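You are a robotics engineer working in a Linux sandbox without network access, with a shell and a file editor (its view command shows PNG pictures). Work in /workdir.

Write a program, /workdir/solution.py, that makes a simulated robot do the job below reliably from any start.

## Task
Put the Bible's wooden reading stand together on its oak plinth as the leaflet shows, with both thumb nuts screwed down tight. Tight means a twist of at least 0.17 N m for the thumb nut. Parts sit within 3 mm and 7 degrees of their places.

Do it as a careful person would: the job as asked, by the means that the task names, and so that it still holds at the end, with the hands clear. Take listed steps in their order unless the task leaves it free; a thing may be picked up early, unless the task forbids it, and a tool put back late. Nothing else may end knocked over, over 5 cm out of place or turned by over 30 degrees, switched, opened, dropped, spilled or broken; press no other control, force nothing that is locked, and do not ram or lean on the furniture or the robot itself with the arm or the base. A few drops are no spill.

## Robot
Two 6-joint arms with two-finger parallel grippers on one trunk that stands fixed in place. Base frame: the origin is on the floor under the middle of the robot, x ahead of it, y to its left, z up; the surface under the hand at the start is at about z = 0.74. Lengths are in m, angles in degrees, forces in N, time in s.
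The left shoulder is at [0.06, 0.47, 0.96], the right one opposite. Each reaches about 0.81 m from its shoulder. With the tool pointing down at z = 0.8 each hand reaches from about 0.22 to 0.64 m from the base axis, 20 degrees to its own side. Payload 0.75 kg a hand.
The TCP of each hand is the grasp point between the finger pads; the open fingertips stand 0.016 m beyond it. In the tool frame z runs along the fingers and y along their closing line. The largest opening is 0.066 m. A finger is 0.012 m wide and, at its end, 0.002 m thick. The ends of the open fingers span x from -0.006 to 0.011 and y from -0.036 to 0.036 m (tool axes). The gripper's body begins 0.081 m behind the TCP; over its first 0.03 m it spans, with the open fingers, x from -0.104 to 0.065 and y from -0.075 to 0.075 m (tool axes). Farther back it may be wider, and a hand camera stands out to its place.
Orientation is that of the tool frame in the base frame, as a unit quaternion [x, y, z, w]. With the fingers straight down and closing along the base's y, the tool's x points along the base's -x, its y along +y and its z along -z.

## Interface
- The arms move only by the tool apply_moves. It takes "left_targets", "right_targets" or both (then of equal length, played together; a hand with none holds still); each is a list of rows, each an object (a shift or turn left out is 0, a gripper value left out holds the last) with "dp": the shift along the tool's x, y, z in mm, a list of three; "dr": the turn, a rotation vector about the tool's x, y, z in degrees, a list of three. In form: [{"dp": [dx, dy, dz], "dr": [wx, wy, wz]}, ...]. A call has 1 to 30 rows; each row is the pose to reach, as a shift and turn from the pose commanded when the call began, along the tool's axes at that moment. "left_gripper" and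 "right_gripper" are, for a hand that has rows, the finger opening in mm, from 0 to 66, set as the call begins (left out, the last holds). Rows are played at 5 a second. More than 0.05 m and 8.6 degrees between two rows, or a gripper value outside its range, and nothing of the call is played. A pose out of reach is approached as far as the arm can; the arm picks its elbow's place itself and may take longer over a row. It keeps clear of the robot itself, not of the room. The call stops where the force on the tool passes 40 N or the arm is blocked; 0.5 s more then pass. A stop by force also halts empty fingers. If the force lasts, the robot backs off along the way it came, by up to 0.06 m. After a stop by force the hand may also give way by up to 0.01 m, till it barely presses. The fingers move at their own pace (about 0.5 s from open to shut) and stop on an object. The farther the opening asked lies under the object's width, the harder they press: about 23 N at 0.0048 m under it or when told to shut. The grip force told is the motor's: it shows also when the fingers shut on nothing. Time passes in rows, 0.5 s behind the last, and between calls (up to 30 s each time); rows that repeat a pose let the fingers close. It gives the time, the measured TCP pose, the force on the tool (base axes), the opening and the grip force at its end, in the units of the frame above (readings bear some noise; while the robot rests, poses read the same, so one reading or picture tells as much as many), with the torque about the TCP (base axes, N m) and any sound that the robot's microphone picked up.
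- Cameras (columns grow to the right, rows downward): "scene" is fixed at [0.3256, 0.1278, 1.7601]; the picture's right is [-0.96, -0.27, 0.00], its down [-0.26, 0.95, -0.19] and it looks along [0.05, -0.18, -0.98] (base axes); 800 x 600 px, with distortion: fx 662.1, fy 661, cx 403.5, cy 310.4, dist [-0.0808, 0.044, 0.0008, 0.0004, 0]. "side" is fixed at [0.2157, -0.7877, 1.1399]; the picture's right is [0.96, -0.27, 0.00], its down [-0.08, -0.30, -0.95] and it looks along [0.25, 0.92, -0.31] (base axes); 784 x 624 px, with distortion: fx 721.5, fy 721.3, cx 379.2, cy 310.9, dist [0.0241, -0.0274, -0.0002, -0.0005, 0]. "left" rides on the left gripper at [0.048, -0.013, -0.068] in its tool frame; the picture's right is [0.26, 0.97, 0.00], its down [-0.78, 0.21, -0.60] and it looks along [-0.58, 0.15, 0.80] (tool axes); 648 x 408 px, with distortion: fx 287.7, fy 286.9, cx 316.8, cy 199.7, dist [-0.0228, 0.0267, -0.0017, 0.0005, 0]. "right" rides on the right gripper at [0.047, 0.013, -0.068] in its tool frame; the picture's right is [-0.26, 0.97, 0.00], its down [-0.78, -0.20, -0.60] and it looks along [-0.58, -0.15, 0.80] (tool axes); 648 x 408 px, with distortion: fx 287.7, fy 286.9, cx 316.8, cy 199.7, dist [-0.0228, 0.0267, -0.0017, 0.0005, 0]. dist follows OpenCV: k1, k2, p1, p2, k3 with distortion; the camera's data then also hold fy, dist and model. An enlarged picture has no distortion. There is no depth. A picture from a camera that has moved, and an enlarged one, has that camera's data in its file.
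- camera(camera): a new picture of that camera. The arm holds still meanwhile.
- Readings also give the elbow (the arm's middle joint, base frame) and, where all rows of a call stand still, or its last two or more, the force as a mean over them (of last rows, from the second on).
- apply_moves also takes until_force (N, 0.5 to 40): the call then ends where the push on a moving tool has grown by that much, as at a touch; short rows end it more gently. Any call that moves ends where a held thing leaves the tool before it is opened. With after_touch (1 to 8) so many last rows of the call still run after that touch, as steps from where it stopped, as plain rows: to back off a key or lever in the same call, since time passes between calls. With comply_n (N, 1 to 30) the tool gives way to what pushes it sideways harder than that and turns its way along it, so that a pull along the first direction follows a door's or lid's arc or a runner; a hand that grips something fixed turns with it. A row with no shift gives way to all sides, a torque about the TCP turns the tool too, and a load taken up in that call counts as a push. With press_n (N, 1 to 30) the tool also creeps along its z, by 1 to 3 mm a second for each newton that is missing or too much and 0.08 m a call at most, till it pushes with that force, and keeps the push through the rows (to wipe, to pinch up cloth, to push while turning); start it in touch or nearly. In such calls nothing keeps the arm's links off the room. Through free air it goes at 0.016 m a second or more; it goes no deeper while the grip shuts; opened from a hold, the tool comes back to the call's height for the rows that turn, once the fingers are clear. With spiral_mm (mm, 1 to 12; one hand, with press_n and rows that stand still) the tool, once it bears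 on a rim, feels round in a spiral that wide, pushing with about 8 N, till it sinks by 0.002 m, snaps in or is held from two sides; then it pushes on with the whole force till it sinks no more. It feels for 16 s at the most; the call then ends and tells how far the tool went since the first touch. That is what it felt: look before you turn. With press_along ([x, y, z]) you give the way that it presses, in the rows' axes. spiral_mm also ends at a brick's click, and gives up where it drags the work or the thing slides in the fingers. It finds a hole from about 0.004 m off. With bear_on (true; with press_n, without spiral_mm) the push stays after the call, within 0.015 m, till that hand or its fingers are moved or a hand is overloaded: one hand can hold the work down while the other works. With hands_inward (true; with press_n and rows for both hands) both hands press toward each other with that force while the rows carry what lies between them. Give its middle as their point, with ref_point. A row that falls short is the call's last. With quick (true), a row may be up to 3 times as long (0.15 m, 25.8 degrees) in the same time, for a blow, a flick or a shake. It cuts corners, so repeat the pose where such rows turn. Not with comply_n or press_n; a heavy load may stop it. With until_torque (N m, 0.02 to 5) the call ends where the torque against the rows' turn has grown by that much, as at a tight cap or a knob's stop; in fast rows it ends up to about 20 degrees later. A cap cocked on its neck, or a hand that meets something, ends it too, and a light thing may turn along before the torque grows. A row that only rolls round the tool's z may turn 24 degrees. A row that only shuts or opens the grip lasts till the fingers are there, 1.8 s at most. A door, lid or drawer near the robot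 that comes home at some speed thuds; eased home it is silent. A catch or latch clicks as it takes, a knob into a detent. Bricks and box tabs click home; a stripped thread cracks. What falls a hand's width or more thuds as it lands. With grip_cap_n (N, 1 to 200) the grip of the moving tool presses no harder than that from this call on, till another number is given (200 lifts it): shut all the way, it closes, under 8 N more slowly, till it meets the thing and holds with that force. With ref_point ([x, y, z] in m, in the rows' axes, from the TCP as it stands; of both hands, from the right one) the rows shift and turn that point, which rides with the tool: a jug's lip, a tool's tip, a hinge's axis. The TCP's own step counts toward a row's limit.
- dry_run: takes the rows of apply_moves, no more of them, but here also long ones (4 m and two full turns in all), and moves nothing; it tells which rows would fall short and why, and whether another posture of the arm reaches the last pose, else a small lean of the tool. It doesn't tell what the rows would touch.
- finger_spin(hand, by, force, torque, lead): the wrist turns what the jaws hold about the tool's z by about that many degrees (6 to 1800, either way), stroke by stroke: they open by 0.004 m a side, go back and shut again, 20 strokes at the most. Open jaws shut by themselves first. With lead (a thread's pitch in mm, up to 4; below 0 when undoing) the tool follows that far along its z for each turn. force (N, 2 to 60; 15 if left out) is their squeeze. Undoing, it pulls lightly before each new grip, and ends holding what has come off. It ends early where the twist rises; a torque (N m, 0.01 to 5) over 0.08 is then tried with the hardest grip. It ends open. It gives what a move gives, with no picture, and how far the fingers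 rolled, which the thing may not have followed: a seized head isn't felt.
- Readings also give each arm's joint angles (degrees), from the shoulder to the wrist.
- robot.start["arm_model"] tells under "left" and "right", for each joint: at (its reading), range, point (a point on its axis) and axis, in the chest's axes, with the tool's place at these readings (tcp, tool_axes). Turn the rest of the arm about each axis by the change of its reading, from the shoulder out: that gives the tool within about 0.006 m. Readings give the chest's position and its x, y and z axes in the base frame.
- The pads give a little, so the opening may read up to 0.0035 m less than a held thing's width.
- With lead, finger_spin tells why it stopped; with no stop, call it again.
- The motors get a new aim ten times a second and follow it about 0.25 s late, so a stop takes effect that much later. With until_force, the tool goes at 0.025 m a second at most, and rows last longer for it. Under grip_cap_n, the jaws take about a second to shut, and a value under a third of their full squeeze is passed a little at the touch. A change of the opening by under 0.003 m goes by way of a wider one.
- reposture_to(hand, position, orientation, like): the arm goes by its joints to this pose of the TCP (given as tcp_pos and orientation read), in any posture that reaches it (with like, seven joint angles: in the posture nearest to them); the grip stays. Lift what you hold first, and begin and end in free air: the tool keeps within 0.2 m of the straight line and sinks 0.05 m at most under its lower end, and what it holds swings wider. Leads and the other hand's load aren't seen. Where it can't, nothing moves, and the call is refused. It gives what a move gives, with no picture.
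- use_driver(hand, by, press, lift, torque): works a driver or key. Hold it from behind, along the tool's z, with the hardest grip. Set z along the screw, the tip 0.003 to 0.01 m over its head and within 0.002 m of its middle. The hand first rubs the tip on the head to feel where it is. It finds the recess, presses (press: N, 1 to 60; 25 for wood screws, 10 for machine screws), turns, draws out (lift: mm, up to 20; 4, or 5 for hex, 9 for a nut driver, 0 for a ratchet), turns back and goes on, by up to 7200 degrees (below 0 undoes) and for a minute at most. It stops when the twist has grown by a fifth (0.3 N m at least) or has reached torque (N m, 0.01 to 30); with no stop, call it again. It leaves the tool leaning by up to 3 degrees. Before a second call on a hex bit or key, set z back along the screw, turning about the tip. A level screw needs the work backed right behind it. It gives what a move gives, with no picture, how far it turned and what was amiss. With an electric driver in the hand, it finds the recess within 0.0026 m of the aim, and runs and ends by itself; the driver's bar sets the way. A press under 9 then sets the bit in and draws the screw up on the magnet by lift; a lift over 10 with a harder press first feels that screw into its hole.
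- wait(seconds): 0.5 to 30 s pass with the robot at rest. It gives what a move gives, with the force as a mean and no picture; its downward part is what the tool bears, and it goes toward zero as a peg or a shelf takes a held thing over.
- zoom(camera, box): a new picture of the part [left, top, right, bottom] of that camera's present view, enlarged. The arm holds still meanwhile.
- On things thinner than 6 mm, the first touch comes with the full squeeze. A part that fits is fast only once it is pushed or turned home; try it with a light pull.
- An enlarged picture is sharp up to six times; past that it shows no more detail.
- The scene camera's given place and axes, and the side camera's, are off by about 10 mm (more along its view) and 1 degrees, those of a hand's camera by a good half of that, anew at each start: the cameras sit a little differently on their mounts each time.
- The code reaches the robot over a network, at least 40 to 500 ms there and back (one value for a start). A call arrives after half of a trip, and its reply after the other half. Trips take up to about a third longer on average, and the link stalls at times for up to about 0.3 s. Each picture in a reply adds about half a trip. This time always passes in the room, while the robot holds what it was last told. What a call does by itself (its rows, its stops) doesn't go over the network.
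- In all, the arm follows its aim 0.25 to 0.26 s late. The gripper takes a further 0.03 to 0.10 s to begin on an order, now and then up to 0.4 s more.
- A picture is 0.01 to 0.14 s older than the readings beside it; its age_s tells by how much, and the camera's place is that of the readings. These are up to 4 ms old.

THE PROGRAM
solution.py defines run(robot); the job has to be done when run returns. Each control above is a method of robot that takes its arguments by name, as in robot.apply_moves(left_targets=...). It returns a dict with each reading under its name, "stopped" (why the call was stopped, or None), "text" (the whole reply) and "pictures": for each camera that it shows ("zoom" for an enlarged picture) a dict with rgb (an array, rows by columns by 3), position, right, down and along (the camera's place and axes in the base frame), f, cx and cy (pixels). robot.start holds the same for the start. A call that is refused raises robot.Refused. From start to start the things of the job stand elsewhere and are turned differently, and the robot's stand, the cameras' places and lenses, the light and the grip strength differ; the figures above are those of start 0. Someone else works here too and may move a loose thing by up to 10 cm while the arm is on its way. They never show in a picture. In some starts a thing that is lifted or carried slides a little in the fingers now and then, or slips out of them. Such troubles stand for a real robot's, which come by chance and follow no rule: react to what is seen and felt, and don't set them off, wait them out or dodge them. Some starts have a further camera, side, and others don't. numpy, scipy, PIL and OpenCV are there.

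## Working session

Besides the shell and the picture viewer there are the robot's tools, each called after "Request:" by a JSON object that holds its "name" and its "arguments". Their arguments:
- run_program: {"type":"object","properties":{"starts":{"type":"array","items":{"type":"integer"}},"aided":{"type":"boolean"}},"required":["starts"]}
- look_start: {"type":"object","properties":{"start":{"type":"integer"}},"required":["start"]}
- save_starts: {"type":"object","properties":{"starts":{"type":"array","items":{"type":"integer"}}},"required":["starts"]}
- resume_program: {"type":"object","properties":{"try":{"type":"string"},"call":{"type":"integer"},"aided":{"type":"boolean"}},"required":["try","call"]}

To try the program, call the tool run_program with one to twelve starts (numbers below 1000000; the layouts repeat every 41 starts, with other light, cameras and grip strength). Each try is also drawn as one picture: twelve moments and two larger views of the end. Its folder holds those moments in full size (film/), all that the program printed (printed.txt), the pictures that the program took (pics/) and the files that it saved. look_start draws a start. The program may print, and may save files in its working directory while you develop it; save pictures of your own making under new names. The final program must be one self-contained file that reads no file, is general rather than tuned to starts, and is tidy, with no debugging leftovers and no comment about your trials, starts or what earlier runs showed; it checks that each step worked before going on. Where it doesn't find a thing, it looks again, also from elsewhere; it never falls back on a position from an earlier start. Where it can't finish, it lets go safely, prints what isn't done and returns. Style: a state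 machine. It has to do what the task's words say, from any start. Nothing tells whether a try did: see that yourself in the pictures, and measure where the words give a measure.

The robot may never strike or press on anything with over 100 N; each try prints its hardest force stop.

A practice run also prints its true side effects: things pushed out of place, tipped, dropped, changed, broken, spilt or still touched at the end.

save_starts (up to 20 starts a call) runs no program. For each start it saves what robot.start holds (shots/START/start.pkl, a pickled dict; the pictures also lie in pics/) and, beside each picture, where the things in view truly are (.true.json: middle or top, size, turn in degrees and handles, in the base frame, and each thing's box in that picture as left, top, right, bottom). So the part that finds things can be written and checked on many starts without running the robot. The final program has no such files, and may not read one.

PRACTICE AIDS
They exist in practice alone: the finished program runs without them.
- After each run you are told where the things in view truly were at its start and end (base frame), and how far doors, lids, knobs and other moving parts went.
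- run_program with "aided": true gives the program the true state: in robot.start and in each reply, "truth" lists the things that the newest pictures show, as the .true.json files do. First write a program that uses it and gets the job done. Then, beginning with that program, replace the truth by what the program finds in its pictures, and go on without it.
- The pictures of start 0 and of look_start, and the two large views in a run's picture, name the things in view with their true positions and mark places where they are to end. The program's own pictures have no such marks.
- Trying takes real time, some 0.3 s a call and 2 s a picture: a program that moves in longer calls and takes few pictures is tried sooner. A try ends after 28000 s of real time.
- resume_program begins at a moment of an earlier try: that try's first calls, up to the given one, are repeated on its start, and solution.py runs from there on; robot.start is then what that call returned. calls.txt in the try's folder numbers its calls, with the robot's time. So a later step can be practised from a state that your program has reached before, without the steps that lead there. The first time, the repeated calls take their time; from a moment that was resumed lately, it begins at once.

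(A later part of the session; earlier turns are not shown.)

```bash
cd /workdir; cat src/h_plan.py src/i_moves.py
```

```text
# ---------------------------------------------------------------- planning

FINE, NEAR, ROOMY = 3 * MM, 8 * MM, 20 * MM
# One way to have a part in a hand; the tool's pose in the part's frame is way @ grasp.pose.
Hold = namedtuple("Hold", "cost arm grasp way")
# A hold, and what follows it: the goal's pose for the part, or the part's pose in the air and the next hold.
Plan = namedtuple("Plan", "cost hold pose taker")


def hand_points(opening):
    return np.vstack([finger_shape(opening).skin(6 * MM), PALM.skin(12 * MM)])


class Room:
    """The height of all that a hand has to keep clear of, with three widths of margin."""

    def __init__(self, world, without=(), hands=()):
        self.heights = world.clutter.heights.copy()
        clouds = [thing.points() for thing in world.things
                  if thing not in without and (thing.carrier in hands or not isinstance(thing.carrier, Arm))]
        for points in clouds + [carry(arm.pose, hand_points(arm.opening)) for arm in hands]:
            np.maximum.at(self.heights, cells(points), points[:, 2] - TABLE)
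        self.tops = {margin: TABLE + grown(self.heights, round(margin / CELL)) for margin in (FINE, NEAR, ROOMY)}

    def gap(self, points, margin):
        return float(np.min(points[:, 2] - self.tops[margin][cells(points)]))

    def roomy(self, pose, points):
        return self.gap(carry(pose, points), ROOMY) > ROOMY

    def crowding(self, pose, opening):
        """A cost for how near an open hand comes to things on its way in to a pose; infinite where it touches."""
        fingers, palm = finger_shape(opening).skin(6 * MM), PALM.skin(12 * MM)
        for back in (0, 0.02, 0.05):
            there = backed(pose, back)
            if self.gap(carry(there, fingers), FINE) < 1.2 * MM or self.gap(carry(there, palm), NEAR) < NEAR:
                return np.inf
        return float(np.clip(1 - self.gap(carry(pose, palm), ROOMY) / ROOMY, 0, 1.5))


def strain(arm, *poses):
    """A cost for how near these poses take an arm to the ends of its joints; infinite beyond them."""
    cost = 0.0
    for pose in poses:
        joints, spare = arm.reach(pose)
        slack = min(np.min(joints - LOWEST), np.min(HIGHEST - joints), joints[4] - 8 * DEG)
        if spare < 7 * MM or slack < 7 * DEG:
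            return np.inf
        cost = max(cost, max(0, 35 * MM - spare) / (15 * MM) + max(0, 25 * DEG - slack) / (20 * DEG))
    return cost


def holds(arm, room, kind, pose, grasps=None, facing=None):
    """The ways in which an arm can have a part at a pose, the best first; facing is what its camera should see."""
    grasps = kind.grasps if grasps is None else grasps
    tools = pose @ np.array(kind.alike)[:, None] @ np.array([grasp.pose for grasp in grasps])
    wrists = tools[..., :3, 3] - HAND * tools[..., :3, 2]
    near = np.linalg.norm(wrists - arm.shoulder, axis=-1) < UPPER_ARM + FOREARM + 0.02
    found = []
    for i, k in np.argwhere(near & (tools[..., 2, 2] < -0.4) & (np.abs(tools[..., 2, 1]) < 0.6)):
        tool, grasp = tools[i, k], grasps[k]
        cost = strain(arm, tool, raised(tool, kind.entry + 0.025), backed(tool, 0.06))
        if cost < np.inf:
            cost += room.crowding(tool, grasp.opening) + grasp.cost + 3 * abs(tool[2, 1]) + 1 + tool[2, 2]
        if facing is not None:
            cost += 0.6 * (1 + tool[:3, 0] @ (facing - tool[:3, 3]) / max(0.08, length(facing - tool[:3, 3])))
        if cost < np.inf:
            found.append(Hold(cost, arm, grasp, kind.alike[i]))
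    return sorted(found, key=lambda hold: hold.cost)


def hands_clear(giver, taker):
    """Whether two holds on one part leave both hands room, also as they open and draw back."""
    relative = inverse(giver.way @ giver.grasp.pose) @ taker.way @ taker.grasp.pose
    if relative[2, 2] > np.cos(35 * DEG) or length(carry(relative, -0.09 * EZ) + 0.09 * EZ) < 0.1:
        return False
    if PALM.distance(carry(relative, PALM.skin(12 * MM))) < 14 * MM:
        return False
    for first, second, placing in ((giver, taker, relative), (taker, giver, inverse(relative))):
        shut = finger_shape(first.grasp.width)
        for opening, back in ((second.grasp.width, 0), (second.grasp.opening, 0), (second.grasp.opening, 0.02)):
            points = carry(backed(placing, back), finger_shape(opening).skin(6 * MM))
            if shut.distance(points) < 4 * MM or PALM.distance(points) < 12 * MM:
                return False
    return True


def meeting(room, kind, giver, taker):
    """A cost and a pose for a part in the air at which both hands can have it."""
    tools = {hold.arm.side: hold.way @ hold.grasp.pose for hold in (giver, taker)}
    leftward = unit(tools[-1][:3, 2] - tools[1][:3, 2])
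    up = -tools[1][:3, 2] - tools[-1][:3, 2]
    up = unit(up) if length(up) > 0.1 else across(leftward)[0]
    local = frame(np.array([np.cross(leftward, up), leftward, up]).T, (tools[1][:3, 3] + tools[-1][:3, 3]) / 2)
    points = np.vstack([kind.shape.skin(8 * MM)] + [carry(tool, hand_points(WIDE)) for tool in tools.values()])
    options = itertools.product((0, 25, -25, 50, -50, 80, -80, 120, -120, 180), (0, 20, -20), (0, 20, -20),
                                (0.4, 0.34, 0.28), (0.88, 0.93, 0.98, 1.03))
    rated = sorted((abs(pitch) / 50 + (abs(yaw) + abs(bank)) / 40 + 6 * (0.4 - x) + 6 * (z - 0.88), pitch, yaw, bank, x, z)
                   for pitch, yaw, bank, x, z in options)
    best = np.inf, None
    for cost, pitch, yaw, bank, x, z in rated[:400]:
        if cost >= best[0]:
            break
        pose = frame(about_z(yaw * DEG) @ about_y(-pitch * DEG) @ turn(EX * bank * DEG), (x, 0, z)) @ inverse(local)
        for hold in (giver, taker):
            tool = pose @ tools[hold.arm.side]
            cost += strain(hold.arm, tool, backed(tool, 0.1)) if cost < best[0] else 0
        if cost < best[0] and room.roomy(pose, points):
            best = cost, pose
    return best


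class Router:
    """Plans how a part gets from one of several holds to its goal, through the other hand where need be."""

    def __init__(self, world, thing, goal):
        self.world, self.kind, self.goal = world, thing.kind, goal
        self.room = Room(world, without=[thing])
        self.facing = world.all(plinth_kind)[0].pose[:3, 3]

    def endings(self, arm, grasps):
        """For each grasp, the best hold with which the arm can put the part at the goal."""
        if self.kind is nut_kind:
            grasps = [grasp for grasp in grasps if grasp.pose[2, 2] < -np.cos(10 * DEG)]
        found = holds(arm, self.room, self.kind, self.goal, grasps, self.facing) if grasps else []
        return {hold.grasp: hold for hold in reversed(found)}

    def direct(self, starts):
        plans = []
        for arm in self.world.arms:
            ends = self.endings(arm, list(dict.fromkeys(hold.grasp for hold in starts if hold.arm is arm)))
            plans += [Plan(hold.cost + ends[hold.grasp].cost, hold, ends[hold.grasp].way, None)
                      for hold in starts if hold.arm is arm and hold.grasp in ends]
        return min(plans, key=lambda plan: plan.cost, default=None)

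    def passing(self, starts, takers, budget=6000):
        """The cheapest way from one of the starts to one of the takers, whose cost is that of all that follows."""
        starts = list({(hold.arm, hold.grasp): hold for hold in reversed(starts)}.values())
        pairs = sorted(((start, taker) for start in starts for taker in takers if taker.arm is not start.arm),
                       key=lambda pair: pair[0].cost + pair[1].cost)
        best = Plan(np.inf, None, None, None)
        for start, taker in pairs[:budget]:
            if start.cost + taker.cost + 1 >= best.cost:
                break
            giver = start._replace(way=np.eye(4))
            for way in self.kind.alike[::max(1, len(self.kind.alike) // 16) | 1]:
                if hands_clear(giver, taker._replace(way=way)):
                    cost, pose = meeting(self.room, self.kind, giver, taker._replace(way=way))
                    if start.cost + taker.cost + cost < best.cost:
                        best = Plan(start.cost + taker.cost + cost, start, pose, taker._replace(way=way))
                    if cost < 1:
                        break
        return best if best.hold else None

    def plan(self, starts, passes=2):
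        direct = self.direct(starts)
        if not passes or (direct and direct.cost < starts[0].cost + 6):
            return direct
        ends = sorted((hold for arm in self.world.arms for hold in self.endings(arm, self.kind.grasps).values()),
                      key=lambda hold: hold.cost)
        single = self.passing(starts, ends)
        if direct and (not single or direct.cost < single.cost + 3):
            return direct
        if single or passes < 2:
            return single
        middles = [Hold(grasp.cost, arm, grasp, np.eye(4)) for arm in self.world.arms
                   for grasp in sorted(self.kind.grasps, key=lambda grasp: grasp.cost)[::3]]
        onward = (self.passing([middle], ends, 12) for middle in middles)
        return self.passing(starts, [plan.hold._replace(cost=plan.cost) for plan in onward if plan])


def resting_place(world, thing, starts, keep_free):
    """A plan and a free place on the table, handy for the right arm, to lay a part down at."""
    room = Room(world, without=[thing])
    free = ~grown((keep_free | ~world.clutter.floor | (room.heights > 0)).astype(np.uint8), 12).astype(bool)
    rest = max(thing.kind.rests, key=lambda rest: rest[2, :3] @ thing.pose[2, :3])
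    places = CELL_PLACES[60:280:8, 60:560:8].reshape(-1, 2)
    options = []
    for arm in {hold.arm for hold in starts}:
        ranges = [np.linalg.norm(places - each.shoulder[:2], axis=1) for each in (world.right, arm)]
        costs = (40 * np.maximum(ranges[0] - 0.5, 0) + 40 * np.maximum(0.33 - ranges[0], 0)
                 + 20 * np.maximum(ranges[1] - 0.54, 0) + 2 * np.linalg.norm(places - thing.pose[:2, 3], axis=1))
        for yaw in np.arange(0, 180, 30) * DEG if thing.kind is not nut_kind else [0]:
            outline = carry(spin(EZ, yaw) @ rest, thing.shape.skin(12 * MM))[:, None, :2]
            fitting = np.flatnonzero(free[cells(places + outline)].all(1))
            options += [(costs[k], arm, flat_pose(*places[k], TABLE, yaw) @ rest)
                        for k in fitting[np.argsort(costs[fitting])[:12:3]]]
    best = np.inf, None, None
    for cost, arm, pose in sorted(options, key=lambda option: option[0])[:14]:
        mine = [hold for hold in starts if hold.arm is arm]
        ends = holds(arm, room, thing.kind, pose, list(dict.fromkeys(hold.grasp for hold in mine))[:12])
        ends = {hold.grasp: hold for hold in reversed(ends)}
        for hold in mine:
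            if hold.grasp in ends and cost + hold.cost + ends[hold.grasp].cost < best[0]:
                total = cost + hold.cost + ends[hold.grasp].cost
                best = total, Plan(total, hold, ends[hold.grasp].way, None), pose
    return best[1:]


def stretch(arm, plinth):
    """How far out an arm has to work, fingers down, on a plinth at this pose."""
    spots = [(x, y, 0) for x, y in STUDS] + [(x, y + dy, 0) for x, y in SLOTS for dy in (0, 45)]
    return np.linalg.norm(carry(plinth, np.array(spots) * MM)[:, :2] - arm.shoulder[:2], axis=1).max()


def way_of_plinth(world):
    """A hold and the poses by which to slide the plinth into the right arm's reach, and the floor that takes."""
    arm, plinth = world.right, world.all(plinth_kind)[0]
    loose = [thing for thing in world.things if thing.carrier in (None, plinth) and thing.kind in NEEDED]
    room = Room(world, without=loose)
    blocked = ~world.clutter.floor | (room.heights > 0)
    clearance = CELL * cv2.distanceTransform((~blocked).astype(np.uint8), cv2.DIST_L2, 3)
    outline = plinth.points(10 * MM)
    outline = outline[outline[:, 2] < TABLE + 2 * MM]
    at_start = clearance[cells(outline)].min()

    def swept(corners):
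        return np.vstack([np.linspace(a, b, 2 + int(length(b - a) / 0.008)) for a, b in zip(corners, corners[1:])])

    def passable(steps):
        gone = np.linalg.norm(steps, axis=1)
        return np.all(clearance[cells(outline + steps[:, None])].min(0) > np.minimum(0.02, at_start + 0.2 * gone) - 3 * MM)

    moves = [np.array([x, y, 0]) for x in np.arange(-0.28, 0.05, 0.01) for y in np.arange(-0.32, 0.1, 0.01)]
    costs = [100 * max(0, stretch(arm, shift(*move) @ plinth.pose) - 0.535) + 3 * length(move)
             + 30 * max(0, 0.035 - clearance[cells(outline + move)].min()) for move in moves]
    starts = holds(arm, room, plinth_kind, plinth.pose)
    for k in np.argsort(costs)[:300]:
        for via in (moves[k] / 2, moves[k] * (0.7, 0.2, 0), moves[k] * EX, moves[k] * EY):
            steps = swept([ORIGIN, via, moves[k]])
            if not passable(steps):
                continue
            poses = [shift(*move) @ plinth.pose for move in (via, moves[k])]
            for hold in starts:
                tools = [shift(*step) @ plinth.pose @ hold.grasp.pose for step in steps[::4]]
                if strain(arm, *tools) + sum(room.crowding(tool, hold.grasp.opening) for tool in tools) < np.inf:
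                    floor = footprint((outline + steps[:, None]).reshape(-1, 3), 0.02)
                    return hold, poses, floor | footprint(outline + moves[k], 0.035)
    return None


# ------------------------------------------------------------------- moves

class Trouble(Exception):
    """A step did not come out as it should."""


class Hands:
    """The moves of the job, each guided by the hand's camera and checked."""

    def __init__(self, world):
        self.world = world

    def holding(self, arm):
        return arm.grasp is not None and -5 * MM < arm.opening - arm.grasp.width < 3.5 * MM

    def expect(self, arm, stopped=None):
        load = self.world.load(arm)
        if load and not self.holding(arm):
            raise Trouble(f"the {load.kind.name} is no longer in the {arm.name} hand")
        if stopped:
            raise Trouble(f"the {arm.name} arm was {stopped}")

    def move(self, arm, pose, pace=0.5, **options):
        self.expect(arm, arm.move(pose, pace, **options))

    def see(self, arm, thing, above=False):
        if not self.world.look(arm, thing, above):
            raise Trouble(f"the {arm.name} camera does not show the {thing.kind.name} where it should be")

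    def travel(self, arm, target, opening=None):
        """Goes to a pose: up till there is room, across, and down."""
        world, load = self.world, self.world.load(arm)
        room = Room(world, hands=[world.other(arm)])
        points = hand_points(max(arm.opening, opening or 0))
        if load:
            points = np.vstack([points, carry(load.local, load.shape.skin(8 * MM))])

        def above(pose):
            heights = [raised(pose, height) for height in np.arange(0, 0.3, 0.01)]
            return next((each for each in heights if room.roomy(each, points)), pose)

        rise, end = above(arm.pose), above(target)
        first, last = arm.joints_for(rise), arm.joints_for(end)
        for lift in np.arange(0, 36, 5) * DEG:
            lifted = np.array([0, -lift, 0, 0, lift, 0])
            crossing = [first, first + lifted, last + lifted, last]
            samples = np.vstack([np.linspace(a, b, 2 + int(np.abs(b - a)[:5].max() / (1.5 * DEG) + abs(b - a)[5] / (8 * DEG)))
                                 for a, b in zip(crossing, crossing[1:])])
            if min(room.gap(carry(arm.pose_at(joints), points), ROOMY) for joints in samples) > 0.7 * ROOMY:
                break
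        if apart(arm.pose, rise)[0] > 5 * MM:
            self.move(arm, rise, 0.7)
        self.expect(arm, arm.follow(crossing[1:] if lift else [last], 0.8 if load else 1.0, opening=opening))
        if apart(end, target)[0] > 5 * MM:
            self.move(arm, target, 0.6)

    def retire(self, arm):
        if apart(arm.pose, arm.rest)[0] > 0.03:
            self.travel(arm, arm.rest)

    def home_in(self, arm, pose, tolerance, tries=3):
        """Repeats the aim at a pose till the soft joints have come that near to it."""
        for _ in range(tries):
            if length(arm.pose[:3, 3] - pose[:3, 3]) < tolerance:
                break
            self.expect(arm, arm.play([arm.joints_for(pose)] * 2))

    def close_on(self, thing, hold, start=0.06):
        """Brings the open hand to a hold on a thing and shuts it; gives the thing's pose in the hand."""
        arm, tool = hold.arm, hold.way @ hold.grasp.pose
        self.travel(arm, backed(thing.pose @ tool, start), hold.grasp.opening)
        for back in (0.022, 0.008):
            self.see(arm, thing)
            self.move(arm, backed(thing.pose @ tool, back), 0.4)
        for back in (0.004, 0.001):
            self.expect(arm, arm.play([arm.joints_for(backed(thing.pose @ tool, back))] * 2))
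        self.home_in(arm, thing.pose @ tool, 1.8 * MM, 2)
        if apart(arm.pose, thing.pose @ tool)[0] > 5 * MM:
            raise Trouble(f"the {arm.name} hand does not get to the {thing.kind.name}")
        arm.grasp = hold.grasp
        arm.grip(0)
        if not self.holding(arm):
            raise Trouble(f"the {arm.name} hand has not got the {thing.kind.name}")
        off = inverse(thing.pose @ tool) @ arm.pose
        return inverse(hold.grasp.pose @ frame(turn(turn_vector(off[:3, :3]) * EY), off[:3, 3] * (1, 0, 1)))

    def let_go(self, arm, back=0.05):
        arm.grip(arm.grasp.opening)
        arm.grasp = None
        self.move(arm, backed(arm.pose, back), 0.3)

    def pick(self, thing, hold):
        local = self.close_on(thing, hold)
        thing.carrier, thing.local, thing.freedom = hold.arm, local, IN_HAND
        self.move(hold.arm, raised(hold.arm.pose, thing.kind.entry + 0.015), 0.2)
        self.see(hold.arm, thing)

    def hand_over(self, thing, pose, taker):
        giver = thing.carrier
        self.travel(giver, pose @ inverse(thing.local))
        self.see(giver, thing)
        local = self.close_on(thing, taker, 0.08)
        thing.carrier, thing.local = taker.arm, local
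        self.let_go(giver, 0.09)
        taker.arm.grip(0)
        self.expect(taker.arm)
        self.retire(giver)
        self.see(taker.arm, thing)

    def lower(self, thing, goal, heights, learn=0.0):
        """Leads a held part through these heights over its goal; tells at what height it ended."""
        arm = thing.carrier
        path = [arm.joints_for(raised(goal, height) @ inverse(thing.local)) for height in heights]
        self.expect(arm, arm.play(path + path[-1:], learn))
        return thing.pose[2, 3] - goal[2, 3]

    def lay_down(self, thing, goal):
        arm = thing.carrier
        self.travel(arm, raised(goal, 0.02) @ inverse(thing.local))
        self.see(arm, thing)
        self.lower(thing, goal, (0.012, 0.008), 0.6)
        self.lower(thing, goal, (0.005, 0.002, -0.001))
        flat = flat_pose(*thing.pose[:2, 3], goal[2, 3], heading((thing.pose @ inverse(goal))[:3, 0]))
        thing.carrier, thing.local, thing.freedom = None, flat @ frame(goal[:3, :3]), ON_TABLE
        self.let_go(arm)
        self.see(arm, thing)

    def insert(self, thing, plinth, seat):
        """Puts a held part down into its seat on the plinth, and tries anew where it does not go in."""
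        arm, entry = thing.carrier, thing.kind.entry
        self.travel(arm, raised(plinth.pose @ seat, entry + 0.02) @ inverse(thing.local))
        self.see(arm, plinth, thing.kind.seen_from_above)
        for aside in np.array([(0, 0), (0, 0), (1.2, 0), (-0.6, 1), (-0.6, -1)]) * MM:
            self.move(arm, raised(plinth.pose @ seat, entry + 0.009) @ inverse(thing.local), 0.3)
            self.see(arm, plinth, thing.kind.seen_from_above)
            goal = shift(*aside) @ plinth.pose @ seat
            for height in (6, 4.5, 3, 2.5, 2, 2):
                self.lower(thing, goal, [entry + height * MM], 0.6)
                if height <= 3 and length(thing.pose[:2, 3] - goal[:2, 3]) < 0.7 * MM:
                    break
            if self.sink(thing, goal):
                self.see(arm, plinth)
                if misfit(thing, plinth.pose @ seat) < 1.3:
                    return
            self.move(arm, raised(arm.pose, goal[2, 3] + entry + 0.009 - thing.pose[2, 3]), 0.25)
        raise Trouble(f"the {thing.kind.name} does not go into its place")

    def sink(self, thing, goal):
        """Lowers a part from just over its seat, feeling for the way in where it lands on the rim."""
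        entry = thing.kind.entry
        for top in np.arange(entry + 2 * MM, 0, -7 * MM):
            bottom = max(top - 7 * MM, -2.5 * MM)
            height = self.lower(thing, goal, np.linspace(top, bottom, 4)[1:])
            if height > max(bottom + 3 * MM, 2 * MM):
                if thing.kind is nut_kind:
                    return self.lower(thing, goal, (-3 * MM, -4 * MM)) < 2.2 * MM
                self.lower(thing, goal, [height - MM])
                thing.carrier.feel_in(7, 3.5)
                self.expect(thing.carrier)
                return thing.pose[2, 3] - goal[2, 3] < 3 * MM
        return self.lower(thing, goal, [-3 * MM]) < 2.5 * MM

    def slide(self, plinth, hold, poses):
        """Pinches the plinth's end and draws it over the table through these poses."""
        arm, tool = hold.arm, hold.way @ hold.grasp.pose
        self.close_on(plinth, hold)
        height = arm.pose[2, 3]
        for pose in poses:
            target = pose @ tool
            target[2, 3] = height
            start, count = arm.pose, 1 + int(apart(arm.pose, target)[0] / 0.05)
            for k in range(count):
                before = arm.pose
                self.move(arm, between(start, target, (k + 1) / count), 0.25)
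                plinth.put(shift(*(arm.pose - before)[:2, 3]) @ plinth.pose)
                self.see(arm, plinth, above=True)
        self.let_go(arm)
        self.see(arm, plinth, above=True)

    def screw(self, arm, nut, seat):
        """Turns a nut that sits on its stud down stroke by stroke; gives the twist that it ends with."""
        grasp, plinth = nut_kind.grasps[0], nut.carrier
        start, end = 165 * DEG * arm.side, -165 * DEG * arm.side
        highest, twist = nut.local[2, 3], 0.0
        for stroke in range(16):
            self.expect(arm, arm.roll(start))
            if stroke % 2 == 0:
                self.see(arm, nut)
                if stroke == 4 and nut.local[2, 3] > max(highest - 1.2 * MM, seat[2, 3] + 3 * MM):
                    raise Trouble("the thumb nut does not take on its thread")
            centred = frame(DOWN, carry(plinth.pose, (*seat[:2, 3], max(nut.local[2, 3], seat[2, 3]) + grasp.pose[2, 3])))
            joints = np.r_[arm.joints_for(centred)[:5], start]
            for _ in range(3):
                if apart(arm.pose, arm.pose_at(joints))[0] > 1.5 * MM:
                    self.expect(arm, arm.play([joints] * 2))
            arm.grasp = grasp
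            arm.grip(0)
            if not self.holding(arm):
                raise Trouble("the fingers do not find the thumb nut")
            if arm.roll(end, 0.9 * MM, until_torque=0.16):
                twist = max(twist, self.tighten(arm, end))
            nut.local = raised(nut.local, -min(0.9 * MM, max(0, nut.local[2, 3] - seat[2, 3])))
            arm.grip(0.036)
            if twist > TIGHT:
                break
        self.let_go(arm, 0.03)
        return twist

    def tighten(self, arm, end):
        """Turns on in small steps till the twist is ample or the pads slip; gives the most that it read."""
        peak = 0.0
        for _ in range(12):
            if peak > AMPLE or abs(arm.joints[5]) > abs(end) + 4 * DEG:
                break
            arm.roll(arm.command[5] - arm.side * 4 * DEG)
            peak = max(peak, arm.twist)
            if peak > TIGHT and arm.twist < peak - 0.1:
                break
        return peak - WRIST_FRICTION


# Twists in N m: what the job asks with a margin, the reading to stop at, and the wrist's own share in it.
TIGHT, AMPLE, WRIST_FRICTION = 0.2, 0.33, 0.06


def misfit(thing, goal):
    """How far a part is from its goal, with 1 for 2.2 mm or 5 degrees."""
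    off = inverse(goal) @ thing.pose
    axis = {nut_kind: EZ, peg_kind: EZ, rail_kind: EX}.get(thing.kind)
    if axis is None:
        angle = min(apart(way, off)[1] for way in thing.kind.alike)
    else:
        cosine = axis @ off[:3, :3] @ axis
        angle = np.arccos(np.clip(abs(cosine) if thing.kind is rail_kind else cosine, -1, 1))
    lever = np.linalg.norm(thing.shape.skin(), axis=1).max()
    return max(length(off[:3, 3]) / (2.2 * MM), angle / min(5 * DEG, 3 * MM / lever * 1.3))
```

```bash
cd /workdir; cat src/j_job.py; cat dev/aid.py dev/lib.py dev/t13.py dev/lay.py dev/m.py
```

```text
# ------------------------------------------------------- the state machine

TRIES = 7
ON_STUD = ((0.5, 0.5, 3), (1, 1, 0))
SEATED = ((0.6, 0.6, 0.6), (0.6, 0.6, 0.4))


class Job:
    """Each state is a method that does one thing and gives the next state."""

    def __init__(self, robot):
        self.world = World(robot)
        self.hands = Hands(self.world)
        self.seated, self.tight = {}, set()
        self.step = self.part = self.plan = self.spot = self.way = None
        self.keep_free = np.zeros(MAP_SIZE, bool)
        self.troubles, self.ready, self.reason = 0, False, None

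    def run(self, state):
        while state:
            try:
                state = state()
            except (Trouble, self.world.robot.Refused) as trouble:
                print("Trouble:", trouble)
                self.troubles, self.reason = self.troubles + 1, trouble
                state = self.recover if self.troubles < TRIES else self.give_up if self.troubles == TRIES else self.report

    @property
    def plinth(self):
        return self.world.all(plinth_kind)[0]

    def seat(self):
        """Where the present step puts its part on the plinth; a nut only gets to its thread's start."""
        kind, seat = STEPS[self.step]
        return raised(seat, NUT_TRAVEL) if kind is nut_kind else seat

    def wake(self):
        for arm in self.world.arms:
            arm.follow([arm.joints_for(raised(arm.pose, max(0, 1.03 - arm.pose[2, 3]))), arm.joints_for(arm.rest)])
        return self.survey

    def survey(self):
        world = self.world
        Finder(world, world.scene_view()).take_stock()
        anchors = world.all(plinth_kind) + world.all(block_kind)
        if anchors:
            world.calibrate_scene(anchors)
        views = [(world.scene, world.hiding())]
        for arm, places in ((world.left, [(0.36, 0.2)]), (world.right, [(0.36, -0.15), (0.3, -0.42)])):
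            for place in places:
                arm.follow([arm.joints_for(frame(DOWN, (*place, 1.0)))])
                if arm.mat is None and not world.calibrate(arm):
                    print(f"The {arm.name} camera's place on its mount is taken as told.")
                for radius in (70, 24):
                    world.look(arm, radius=radius)
                Finder(world, world.view, arm).take_stock()
                views.append((world.view, world.hiding(arm)))
            arm.follow([arm.joints_for(arm.rest)])
        for view, hiding in views:
            world.clutter.carve(view, world.things, hiding)
        if any(world.missing(kind) for kind in NEEDED):
            raise Trouble("not all parts are in sight")
        return self.make_way

    def make_way(self):
        """Plans the plinth's way into reach, and has the loose parts that lie on it moved aside."""
        world = self.world
        if stretch(world.right, self.plinth.pose) < 0.555:
            self.ready, self.keep_free = True, footprint(self.plinth.points(), 0.03)
            return self.choose
        self.way = way_of_plinth(world)
        if not self.way:
            raise Trouble("there is no free way for the plinth")
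        self.keep_free = self.way[2]
        in_way = [thing for thing in world.things if thing.carrier is None and thing.kind in NEEDED
                  and thing is not self.plinth and self.keep_free[cells(thing.points())].any()]
        self.part = min(in_way, key=lambda thing: -thing.pose[0, 3], default=None)
        return self.route if self.part else self.slide

    def slide(self):
        self.hands.retire(self.world.left)
        self.hands.slide(self.plinth, *self.way[:2])
        self.progress()
        return self.make_way

    def choose(self):
        """Takes the leaflet's next step and the part for it."""
        self.step = next((k for k in range(len(STEPS)) if k not in self.seated), None)
        loose = next((k for k in self.seated if STEPS[k][0] is nut_kind and k not in self.tight), None)
        if loose is not None:
            self.step, self.part = loose, self.seated[loose]
            return self.screw
        if self.step is None:
            return self.inspect
        parts = [thing for thing in self.world.all(STEPS[self.step][0]) if thing not in self.seated.values()]
        goal = (self.plinth.pose @ self.seat())[:3, 3]
        self.part = min(parts, key=lambda thing: (not isinstance(thing.carrier, Arm), length(thing.pose[:3, 3] - goal)))
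        return self.route

    def route(self):
        """Decides what is next for the part: into a hand, into the other, onto the table or into its seat."""
        world, part = self.world, self.part
        held = isinstance(part.carrier, Arm)
        if held:
            starts = [Hold(0.0, part.carrier, part.carrier.grasp.moved_to(inverse(part.local)), np.eye(4))]
        else:
            room = Room(world, without=[part])
            starts = sorted((hold for arm in world.arms for hold in holds(arm, room, part.kind, part.pose)),
                            key=lambda hold: hold.cost)
        if not starts:
            raise Trouble(f"no hand can get at the {part.kind.name}")
        self.plan = self.spot = None
        if self.ready:
            upright = part.kind is ledge_kind or (part.kind is nut_kind and part.pose[2, 2] > 0.3)
            self.plan = Router(world, part, self.plinth.pose @ self.seat()).plan(starts, 0 if upright else 2)
        if not self.plan:
            self.plan, self.spot = resting_place(world, part, starts, self.keep_free)
        if not self.plan:
            raise Trouble(f"there is no way on for the {part.kind.name}")
        return self.pick if not held else self.hand_over if self.plan.taker else self.insert if self.spot is None else self.lay_down

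    def pick(self):
        self.hands.retire(self.world.other(self.plan.hold.arm))
        self.hands.pick(self.part, self.plan.hold)
        return self.route

    def hand_over(self):
        self.hands.hand_over(self.part, self.plan.pose, self.plan.taker)
        return self.route

    def lay_down(self):
        self.hands.lay_down(self.part, self.spot @ self.plan.pose)
        return self.route if self.ready else self.make_way

    def insert(self):
        part, arm = self.part, self.part.carrier
        self.hands.insert(part, self.plinth, self.seat() @ self.plan.pose)
        if part.kind is nut_kind:
            part.attach(self.plinth, ON_STUD)
            self.seated[self.step] = part
            arm.grip(0.036)
            arm.grasp = None
            return self.screw
        part.attach(self.plinth, ASKEW)
        self.hands.let_go(arm)
        self.hands.see(arm, part, above=True)
        return self.check

    def screw(self):
        world, nut = self.world, self.part
        tool = frame(DOWN, nut.pose[:3, 3] + nut_kind.grasps[0].pose[:3, 3])
        arm = min(world.arms, key=lambda arm: length(arm.shoulder - tool[:3, 3]))
        if length(arm.pose[:3, 3] - tool[:3, 3]) > 0.01:
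            self.hands.retire(world.other(arm))
            self.hands.travel(arm, raised(tool, 0.03), 0.04)
            self.hands.see(arm, nut)
            self.hands.move(arm, frame(DOWN, nut.pose[:3, 3] + nut_kind.grasps[0].pose[:3, 3]), 0.3)
        twist = self.hands.screw(arm, nut, STEPS[self.step][1])
        self.hands.see(arm, nut)
        if twist < TIGHT:
            raise Trouble(f"the thumb nut takes a twist of only {twist:.2f} N m")
        print(f"The thumb nut is tight at {twist:.2f} N m.")
        self.tight.add(self.step)
        return self.check

    def check(self):
        part, seat = self.part, STEPS[self.step][1]
        if misfit(part, self.plinth.pose @ seat) > 1:
            self.tight.discard(self.step)
            raise Trouble(f"the {part.kind.name} does not sit in its place")
        part.freedom, self.seated[self.step] = SEATED, part
        self.progress()
        return self.choose

    def progress(self):
        self.troubles = 0

    def inspect(self):
        for arm in self.world.arms:
            self.hands.retire(arm)
        return self.report

    def recover(self):
        return self.give_up

    def give_up(self):
        return self.report

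    def report(self):
        undone = [STEPS[k][0].name for k in range(len(STEPS))
                  if k not in self.seated or (STEPS[k][0] is nut_kind and k not in self.tight)]
        print(f"Not done: {', '.join(undone)} ({self.reason})." if undone else "The reading stand is together.")


def run(robot):
    job = Job(robot)
    job.run(job.wake)
from lib import *
import time
SH={'oak plinth':PLINTH,'ledge bar':LEDGE,'thumb nut':NUT,'round rail':RAIL,'notched side':SIDE,'page peg':PEG,'parts block':BLOCK,'rail cradle':CRADLE}
N=[0]
_look=World.look
def look(w,arm,*a,**k):
    r=_look(w,arm,*a,**k); N[0]+=1
    if hasattr(w,'last'):
        cv2.imwrite('L%03d.jpg'%N[0],overlay(*w.last,S=1.5))
    print('  L%d'%N[0],arm.name[0],' '.join('%s%d:%.2f'%(t.name[:4],t.seen,t.support) for t in w.things if t.seen>5),*['hold '+desc(t.local) for t in w.things if t.carrier is arm])
    return r
World.look=look
def world(robot,start):
    from lay import things
    w=World(Counted(robot))
    for t in things(start):
        if t['name'] in SH: w.things.append(Thing(t['name'].split()[1 if t['name']!='ledge bar' else 0],SH[t['name']],tpose(t,t['name']!='round rail')))
    return w
def get(w,n): return [t for t in w.things if t.name==n]
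def zoom(robot,arm,name,box):
    p=robot.zoom(camera=arm.name,box=box)['pictures']['zoom']; cv2.imwrite(name+'.png',p['rgb'][:,:,::-1]); pickle.dump((p,arm.pose@arm.mount),open(name+'.pkl','wb'))
def err(arm,T): d=difference(arm.pose,T); return '%s %s F%s o%.1f'%((d[:3]/MM).round(1),(d[3:]/DEG).round(1),arm.reply[arm.name+'_wrist_force'],arm.opening/MM)
def settle_at(arm,T,tol=.7,n=4):
    for i in range(n):
        d=difference(T,arm.pose)
        if length(d[:2])<tol*MM and abs(d[2])<2.5*tol*MM: break
        arm.play([arm.joints_for(T)]*2)
    print('  settle',i,err(arm,T))
def toolG(p,z,y):
    z,y=unit(z),unit(y); return frame(np.array([np.cross(y,z),y,z]).T,np.array(p)*MM)
class Counted:
    def __init__(s,robot,n=0): s.r=robot; s.n=n; s.start=robot.start; s.Refused=robot.Refused
    def __getattr__(s,k):
        f=getattr(s.r,k)
        def g(**a):
            s.n+=1; return f(**a)
        return g
import io
SHAPES=[PLINTH,LEDGE,NUT,RAIL,SIDE,PEG,BLOCK,CRADLE]
def save(w,name):
    class P(pickle.Pickler):
        def persistent_id(s,o):
            if o is w.robot: return 'robot'
            for i,sh in enumerate(SHAPES):
                if o is sh: return str(i)
    w.__dict__.pop('last',None)
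    P(open(name+'.ck','wb')).dump((w,w.robot.n)); print('CHECKPOINT',name,w.robot.n)
def restore(robot,f):
    robot=Counted(robot)
    class U(pickle.Unpickler):
        def persistent_load(s,k): return robot if k=='robot' else SHAPES[int(k)]
    w,robot.n=U(open(glob.glob('/workdir/runs/'+f+'.ck')[0],'rb')).load(); return w
def txt(r,skip=('left','chest','right_elbow','right_ori','right_joint','time')): return ' | '.join(l for l in r['text'].split('\n') if not l.startswith(skip))[:900]
def szoom(w,name,p,half):
    v=View(w.scenepic); c=v.project(np.array([p]))[0]; h=half*v.focal[0]/length(p-v.pose[:3,3])
    box=[int(c[0]-h*4/3),int(c[1]-h),int(c[0]+h*4/3),int(c[1]+h)]
    pic=w.robot.zoom(camera='scene',box=box)['pictures']['zoom']; cv2.imwrite(name+'.png',pic['rgb'][:,:,::-1])
    pickle.dump((pic,[(t.name,t.pose) for t in w.things],[(a.joints+a.errors[:6],a.pose,a.opening) for a in (w.left,w.right)]),open(name+'.pkl','wb'))
def short(r):
    t=txt(r).split(' | '); return '%.0fs '%r['time_s']+' | '.join(l for l in t if not any(k in l for k in('tcp_pos','wrist_force','allow a turn','grip_force'))).replace('right_','').replace('the commanded pose is now the measured one','')
def spiral(arm,n=8,mm=4,**k):
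    r=arm.robot.apply_moves(**{arm.name+'_targets':[{},{}]},press_n=n,spiral_mm=mm,**k); arm.take(r); arm.forget_command(); print(short(r)); return r
def roll(arm,to,step=23,sink=0,**k):
    d=to*DEG-arm.command[5]; n=max(1,int(np.ceil(abs(d)/DEG/step)))
    rows=[{'dr':[0,0,-arm.side*d/DEG*(i+1)/n],'dp':[0,0,sink*(i+1)/n]} for i in range(n)]
    r=arm.robot.apply_moves(**{arm.name+'_targets':rows},**k); arm.take(r)
    if r['stopped']: arm.forget_command()
    else:
        T=arm.links(arm.command)[2]@frame(about_z(-arm.side*d),(0,0,sink*MM)); q=arm.solve(T)[0]; q[5]=to*DEG+wrap(q[5]-to*DEG); arm.command=q
    return r
import glob,pickle,sys,os
sys.path.insert(0,'/workdir/dev')
exec(''.join(open(f).read() for f in sorted(glob.glob('/workdir/src/[a-z]_*.py'))))
from plot import panel,grid
np.set_printoptions(precision=3,suppress=True,linewidth=200)
def overlay(view,bodies,S=2,peaks=True,crop=False,gamma=.8):
    im=cv2.resize((255*(view.rgb[:,:,::-1]/255)**gamma).astype(np.uint8),None,fx=S,fy=S,interpolation=cv2.INTER_CUBIC)
    e=Edges(view,bodies,[],4)
    ag=(e.strengths*np.exp(-.5*(e.offsets/1.5)**2)).max(1) if len(e.points) else []
    for p,a in zip(e.pixels,ag):
        q=((p+.5)*S-.5)*16
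        cv2.circle(im,(int(q[0]),int(q[1])),18,(255,60,0) if a>.4 else (0,0,255),-1,cv2.LINE_AA,4)
    if crop and len(e.points):
        lo=np.maximum((e.pixels.min(0)-15)*S,0).astype(int); hi=((e.pixels.max(0)+15)*S).astype(int); im=im[lo[1]:hi[1],lo[0]:hi[0]]
    return im
def load(f): return pickle.load(open(f,'rb'))[0]
def desc(T): return 'p%s r%s'%((T[:3,3]*1000).round(1),(turn_vector(T[:3,:3])/DEG).round(2))
def loadpng(f):
    import json
    p=json.load(open(f[:-4]+'.json')); p['rgb']=cv2.imread(f)[:,:,::-1]; return p
def ortho(view,T,xr,yr,S=6,step=10,gamma=.8):
    xs=np.arange(xr[0]*S,xr[1]*S)/S; ys=np.arange(yr[1]*S,yr[0]*S,-1)/S
    X,Y=np.meshgrid(xs,ys); pts=carry(T,np.stack([X,Y,0*X],-1)*MM)
    o=np.ascontiguousarray((255*(view.sample(view.project(pts))[:,:,::-1]/255)**gamma).astype(np.uint8)); g=o.copy()
    for x in range(-300,301,step):
        cv2.line(g,((x-xr[0])*S,0),((x-xr[0])*S,9999),(255,0,0),1); cv2.line(g,(0,(yr[1]-x)*S),(9999,(yr[1]-x)*S),(255,0,0),1)
    o=cv2.addWeighted(o,.65,g,.35,0)
    for x in range(-300,301,step):
        cv2.putText(o,str(x),((x-xr[0])*S+2,12),0,.4,(0,0,160)); cv2.putText(o,str(x),(2,(yr[1]-x)*S-2),0,.4,(0,0,160))
    return o
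def rays(view,step=2):
    u,v=np.meshgrid(np.arange(0,view.size[0],step),np.arange(0,view.size[1],step))
    K=np.array([[view.focal[0],0,view.centre[0]],[0,view.focal[1],view.centre[1]],[0,0,1]])
    n=cv2.undistortPoints(np.stack([u,v],-1).reshape(-1,1,2).astype(float),K,view.distortion).reshape(-1,2)
    return carry(view.pose,np.c_[n,np.ones(len(n))]),u.shape
def tint(view,bodies,S=1):
    t,sh=rays(view); r,m,n=cast(view.pose[:3,3],t,bodies); m=m.reshape(sh)
    im=overlay(view,bodies,S=S,gamma=.6); m=cv2.resize(m.astype(np.uint8),im.shape[1::-1],interpolation=cv2.INTER_NEAREST)
    im[m==BLACK]=im[m==BLACK]*.7+(0,0,70); return im
def toolR(yaw=0,tilt=0,az=0):
    return turn(tilt*DEG*np.array([np.sin(az*DEG),-np.cos(az*DEG),0]))@about_z(yaw*DEG)@DOWN
def truth(r,name): return [t for t in r['truth'] if t['name']==name]
def tpose(t,foot=True): return flat_pose(*t['centre'][:2],t['foot_top_z'][0] if foot else t['centre'][2],t['yaw']*DEG)
from lib import *
from lay import things
import time
KD={'oak plinth':plinth_kind,**{k.name:k for k in(ledge_kind,nut_kind,side_kind,rail_kind,peg_kind,block_kind,cradle_kind)}}
class Rb:
    Refused=KeyError
    def __init__(s,st): s.start=st
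    def camera(s,camera): return {'pictures':s.start['pictures']}
def make(s):
    st=pickle.load(open(f'/workdir/shots/{s}/start.pkl','rb')); job=Job(Rb(st)); w=job.world
    for t in things(s):
        if t['name'] in KD: w.add(KD[t['name']],tpose(t,t['name']!='round rail'))
    if not w.all(block_kind):
        sd=max(w.all(side_kind),key=lambda t:-t.pose[1,3]); w.add(block_kind,sd.pose@shift(-.065,0,-.006))
    for t in w.things:
        if t.kind in(side_kind,peg_kind): t.attach(w.all(block_kind)[0],IN_SEAT)
        if t.kind is rail_kind and t.pose[2,3]>.755 and w.all(cradle_kind): t.attach(w.all(cradle_kind)[0],IN_SEAT)
    v=w.scene_view(); sl=Slack(v.pose[:3,3],10,1); v.slacks=[sl]; fit([(v,[Body(t.shape,t.pose) for t in w.things]+w.hiding())],30)
    w.clutter.carve(v,w.things,[])
    X,Y=CELL_PLACES[...,0],CELL_PLACES[...,1]; edge=X[w.clutter.floor].min()
    m=(X>edge+.01)&(((X<.53)&(Y<.29))|((X<.66)&(Y>-.3)&(Y<.29)))
    w.clutter.floor|=m; w.clutter.heights[m]=0; w.clutter.heights[(Y>.29)&(X<.68)]=np.minimum(w.clutter.heights[(Y>.29)&(X<.68)],.09)*((Y>.34)[(Y>.29)&(X<.68)])
    return job
def hd(h):
    return '%s[%s t%d c%.1f]'%(h.arm.name[0],' '.join('%d'%x for x in carry(h.grasp.pose,(.0035,0,.008))/MM),np.degrees(np.arccos(-h.grasp.pose[2,2])),h.cost)
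if __name__=='__main__':
  for s in map(int,sys.argv[1:]):
    job=make(s); w=job.world; st=job.make_way; o=''; T0=time.time()
    if any(w.missing(k) for k in NEEDED): print(s,'missing',[k.name for k in NEEDED if w.missing(k)]); continue
    try:
      for it in range(150):
        n=st.__name__; p=job.part; t0=time.time()
        if n=='slide': job.plinth.put(job.way[1][-1]); o+=' SLIDE%s'%(job.plinth.pose[:2,3].round(2)); st=job.make_way
        elif n=='pick': h=job.plan.hold; p.carrier,p.local=h.arm,inverse(h.grasp.pose); h.arm.grasp=h.grasp; h.arm.joints=h.arm.joints_for(frame(DOWN,(.35,.3*h.arm.side,1))); o+='\n   %s %s'%(p.kind.name.split()[-1 if p.kind is not ledge_kind else 0],hd(h)); st=job.route
        elif n=='hand_over': h=job.plan.taker; p.carrier,p.local=h.arm,inverse(h.grasp.pose); h.arm.grasp=h.grasp; o+=' >%s %.1f'%(hd(h),job.plan.cost); st=job.route
        elif n=='lay_down': p.carrier,p.local=None,job.spot; o+=' lay%s'%job.spot[:2,3].round(2); st=job.route if job.ready else job.make_way
        elif n=='insert': p.carrier,p.local=job.plinth,STEPS[job.step][1]; job.seated[job.step]=p; job.tight.add(job.step); o+=' in %.1f'%job.plan.cost; st=job.choose
        elif n=='inspect': break
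        else: st=st()
        if time.time()-t0>3: o+=' (%s %.0fs)'%(n,time.time()-t0)
    except Trouble as e: o+=' TROUBLE %s'%e
    print(s,'%.0fs'%(time.time()-T0),o if len(sys.argv)<5 else ' '.join(x if 'TROUBLE' in x or 'SLIDE' in x else x.split()[0]+':'+''.join(c[0] for c in x.replace('>',' ').split() if c[:2] in('l[','r['))+('_' if 'lay' in x else '') for x in o.split('\n') if x.strip()))
import json,glob,pickle,numpy as np
def things(s):
    seen={}
    for f in glob.glob(f'/workdir/shots/{s}/pics/*.true.json'):
        for t in json.load(open(f))['things']: seen[(t['name'],tuple(t['centre']))]=t
    return list(seen.values())
if __name__=='__main__':
  odd=set()
  for s in range(40):
    T=things(s); g=lambda n:[t for t in T if t['name']==n]
    o=f'{s:2d} '
    for n in('notched side','page peg','round rail'):
        o+=n.split()[1][0].upper()+' '+' '.join('(%.2f %.2f %d%s)'%(*t['centre'][:2],t['yaw'],'*' if n=='round rail' and t['centre'][2]<.755 else '') for t in sorted(g(n),key=lambda t:t['centre'][1]))+' '
    print(o.replace('0.','.'))
    for t in T: odd.add((t['name'],t['tilt'],tuple(t['foot_top_z']),tuple(t['size'])))
  print([o for o in sorted(odd) if o[0] in('notched side','page peg','round rail','thumb nut','ledge bar','oak plinth')])
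import sys,cv2; sys.path.insert(0,'/workdir/dev')
from plot import grid
a=sys.argv[1:]; n=2; W=780
if a[0].startswith('-'): n=int(a.pop(0)[1:]); W=1560//n
ims=[cv2.imread(f if '.' in f else 'L%03d.jpg'%int(f)) for f in a]
ims=[cv2.resize(i,(W,W*i.shape[0]//i.shape[1]),interpolation=cv2.INTER_AREA) for i in ims]
for i,f in zip(ims,a): cv2.putText(i,f[-22:],(5,18),0,.6,(0,255,255),2)
cv2.imwrite('/tmp/m.png',grid(ims,n))
```

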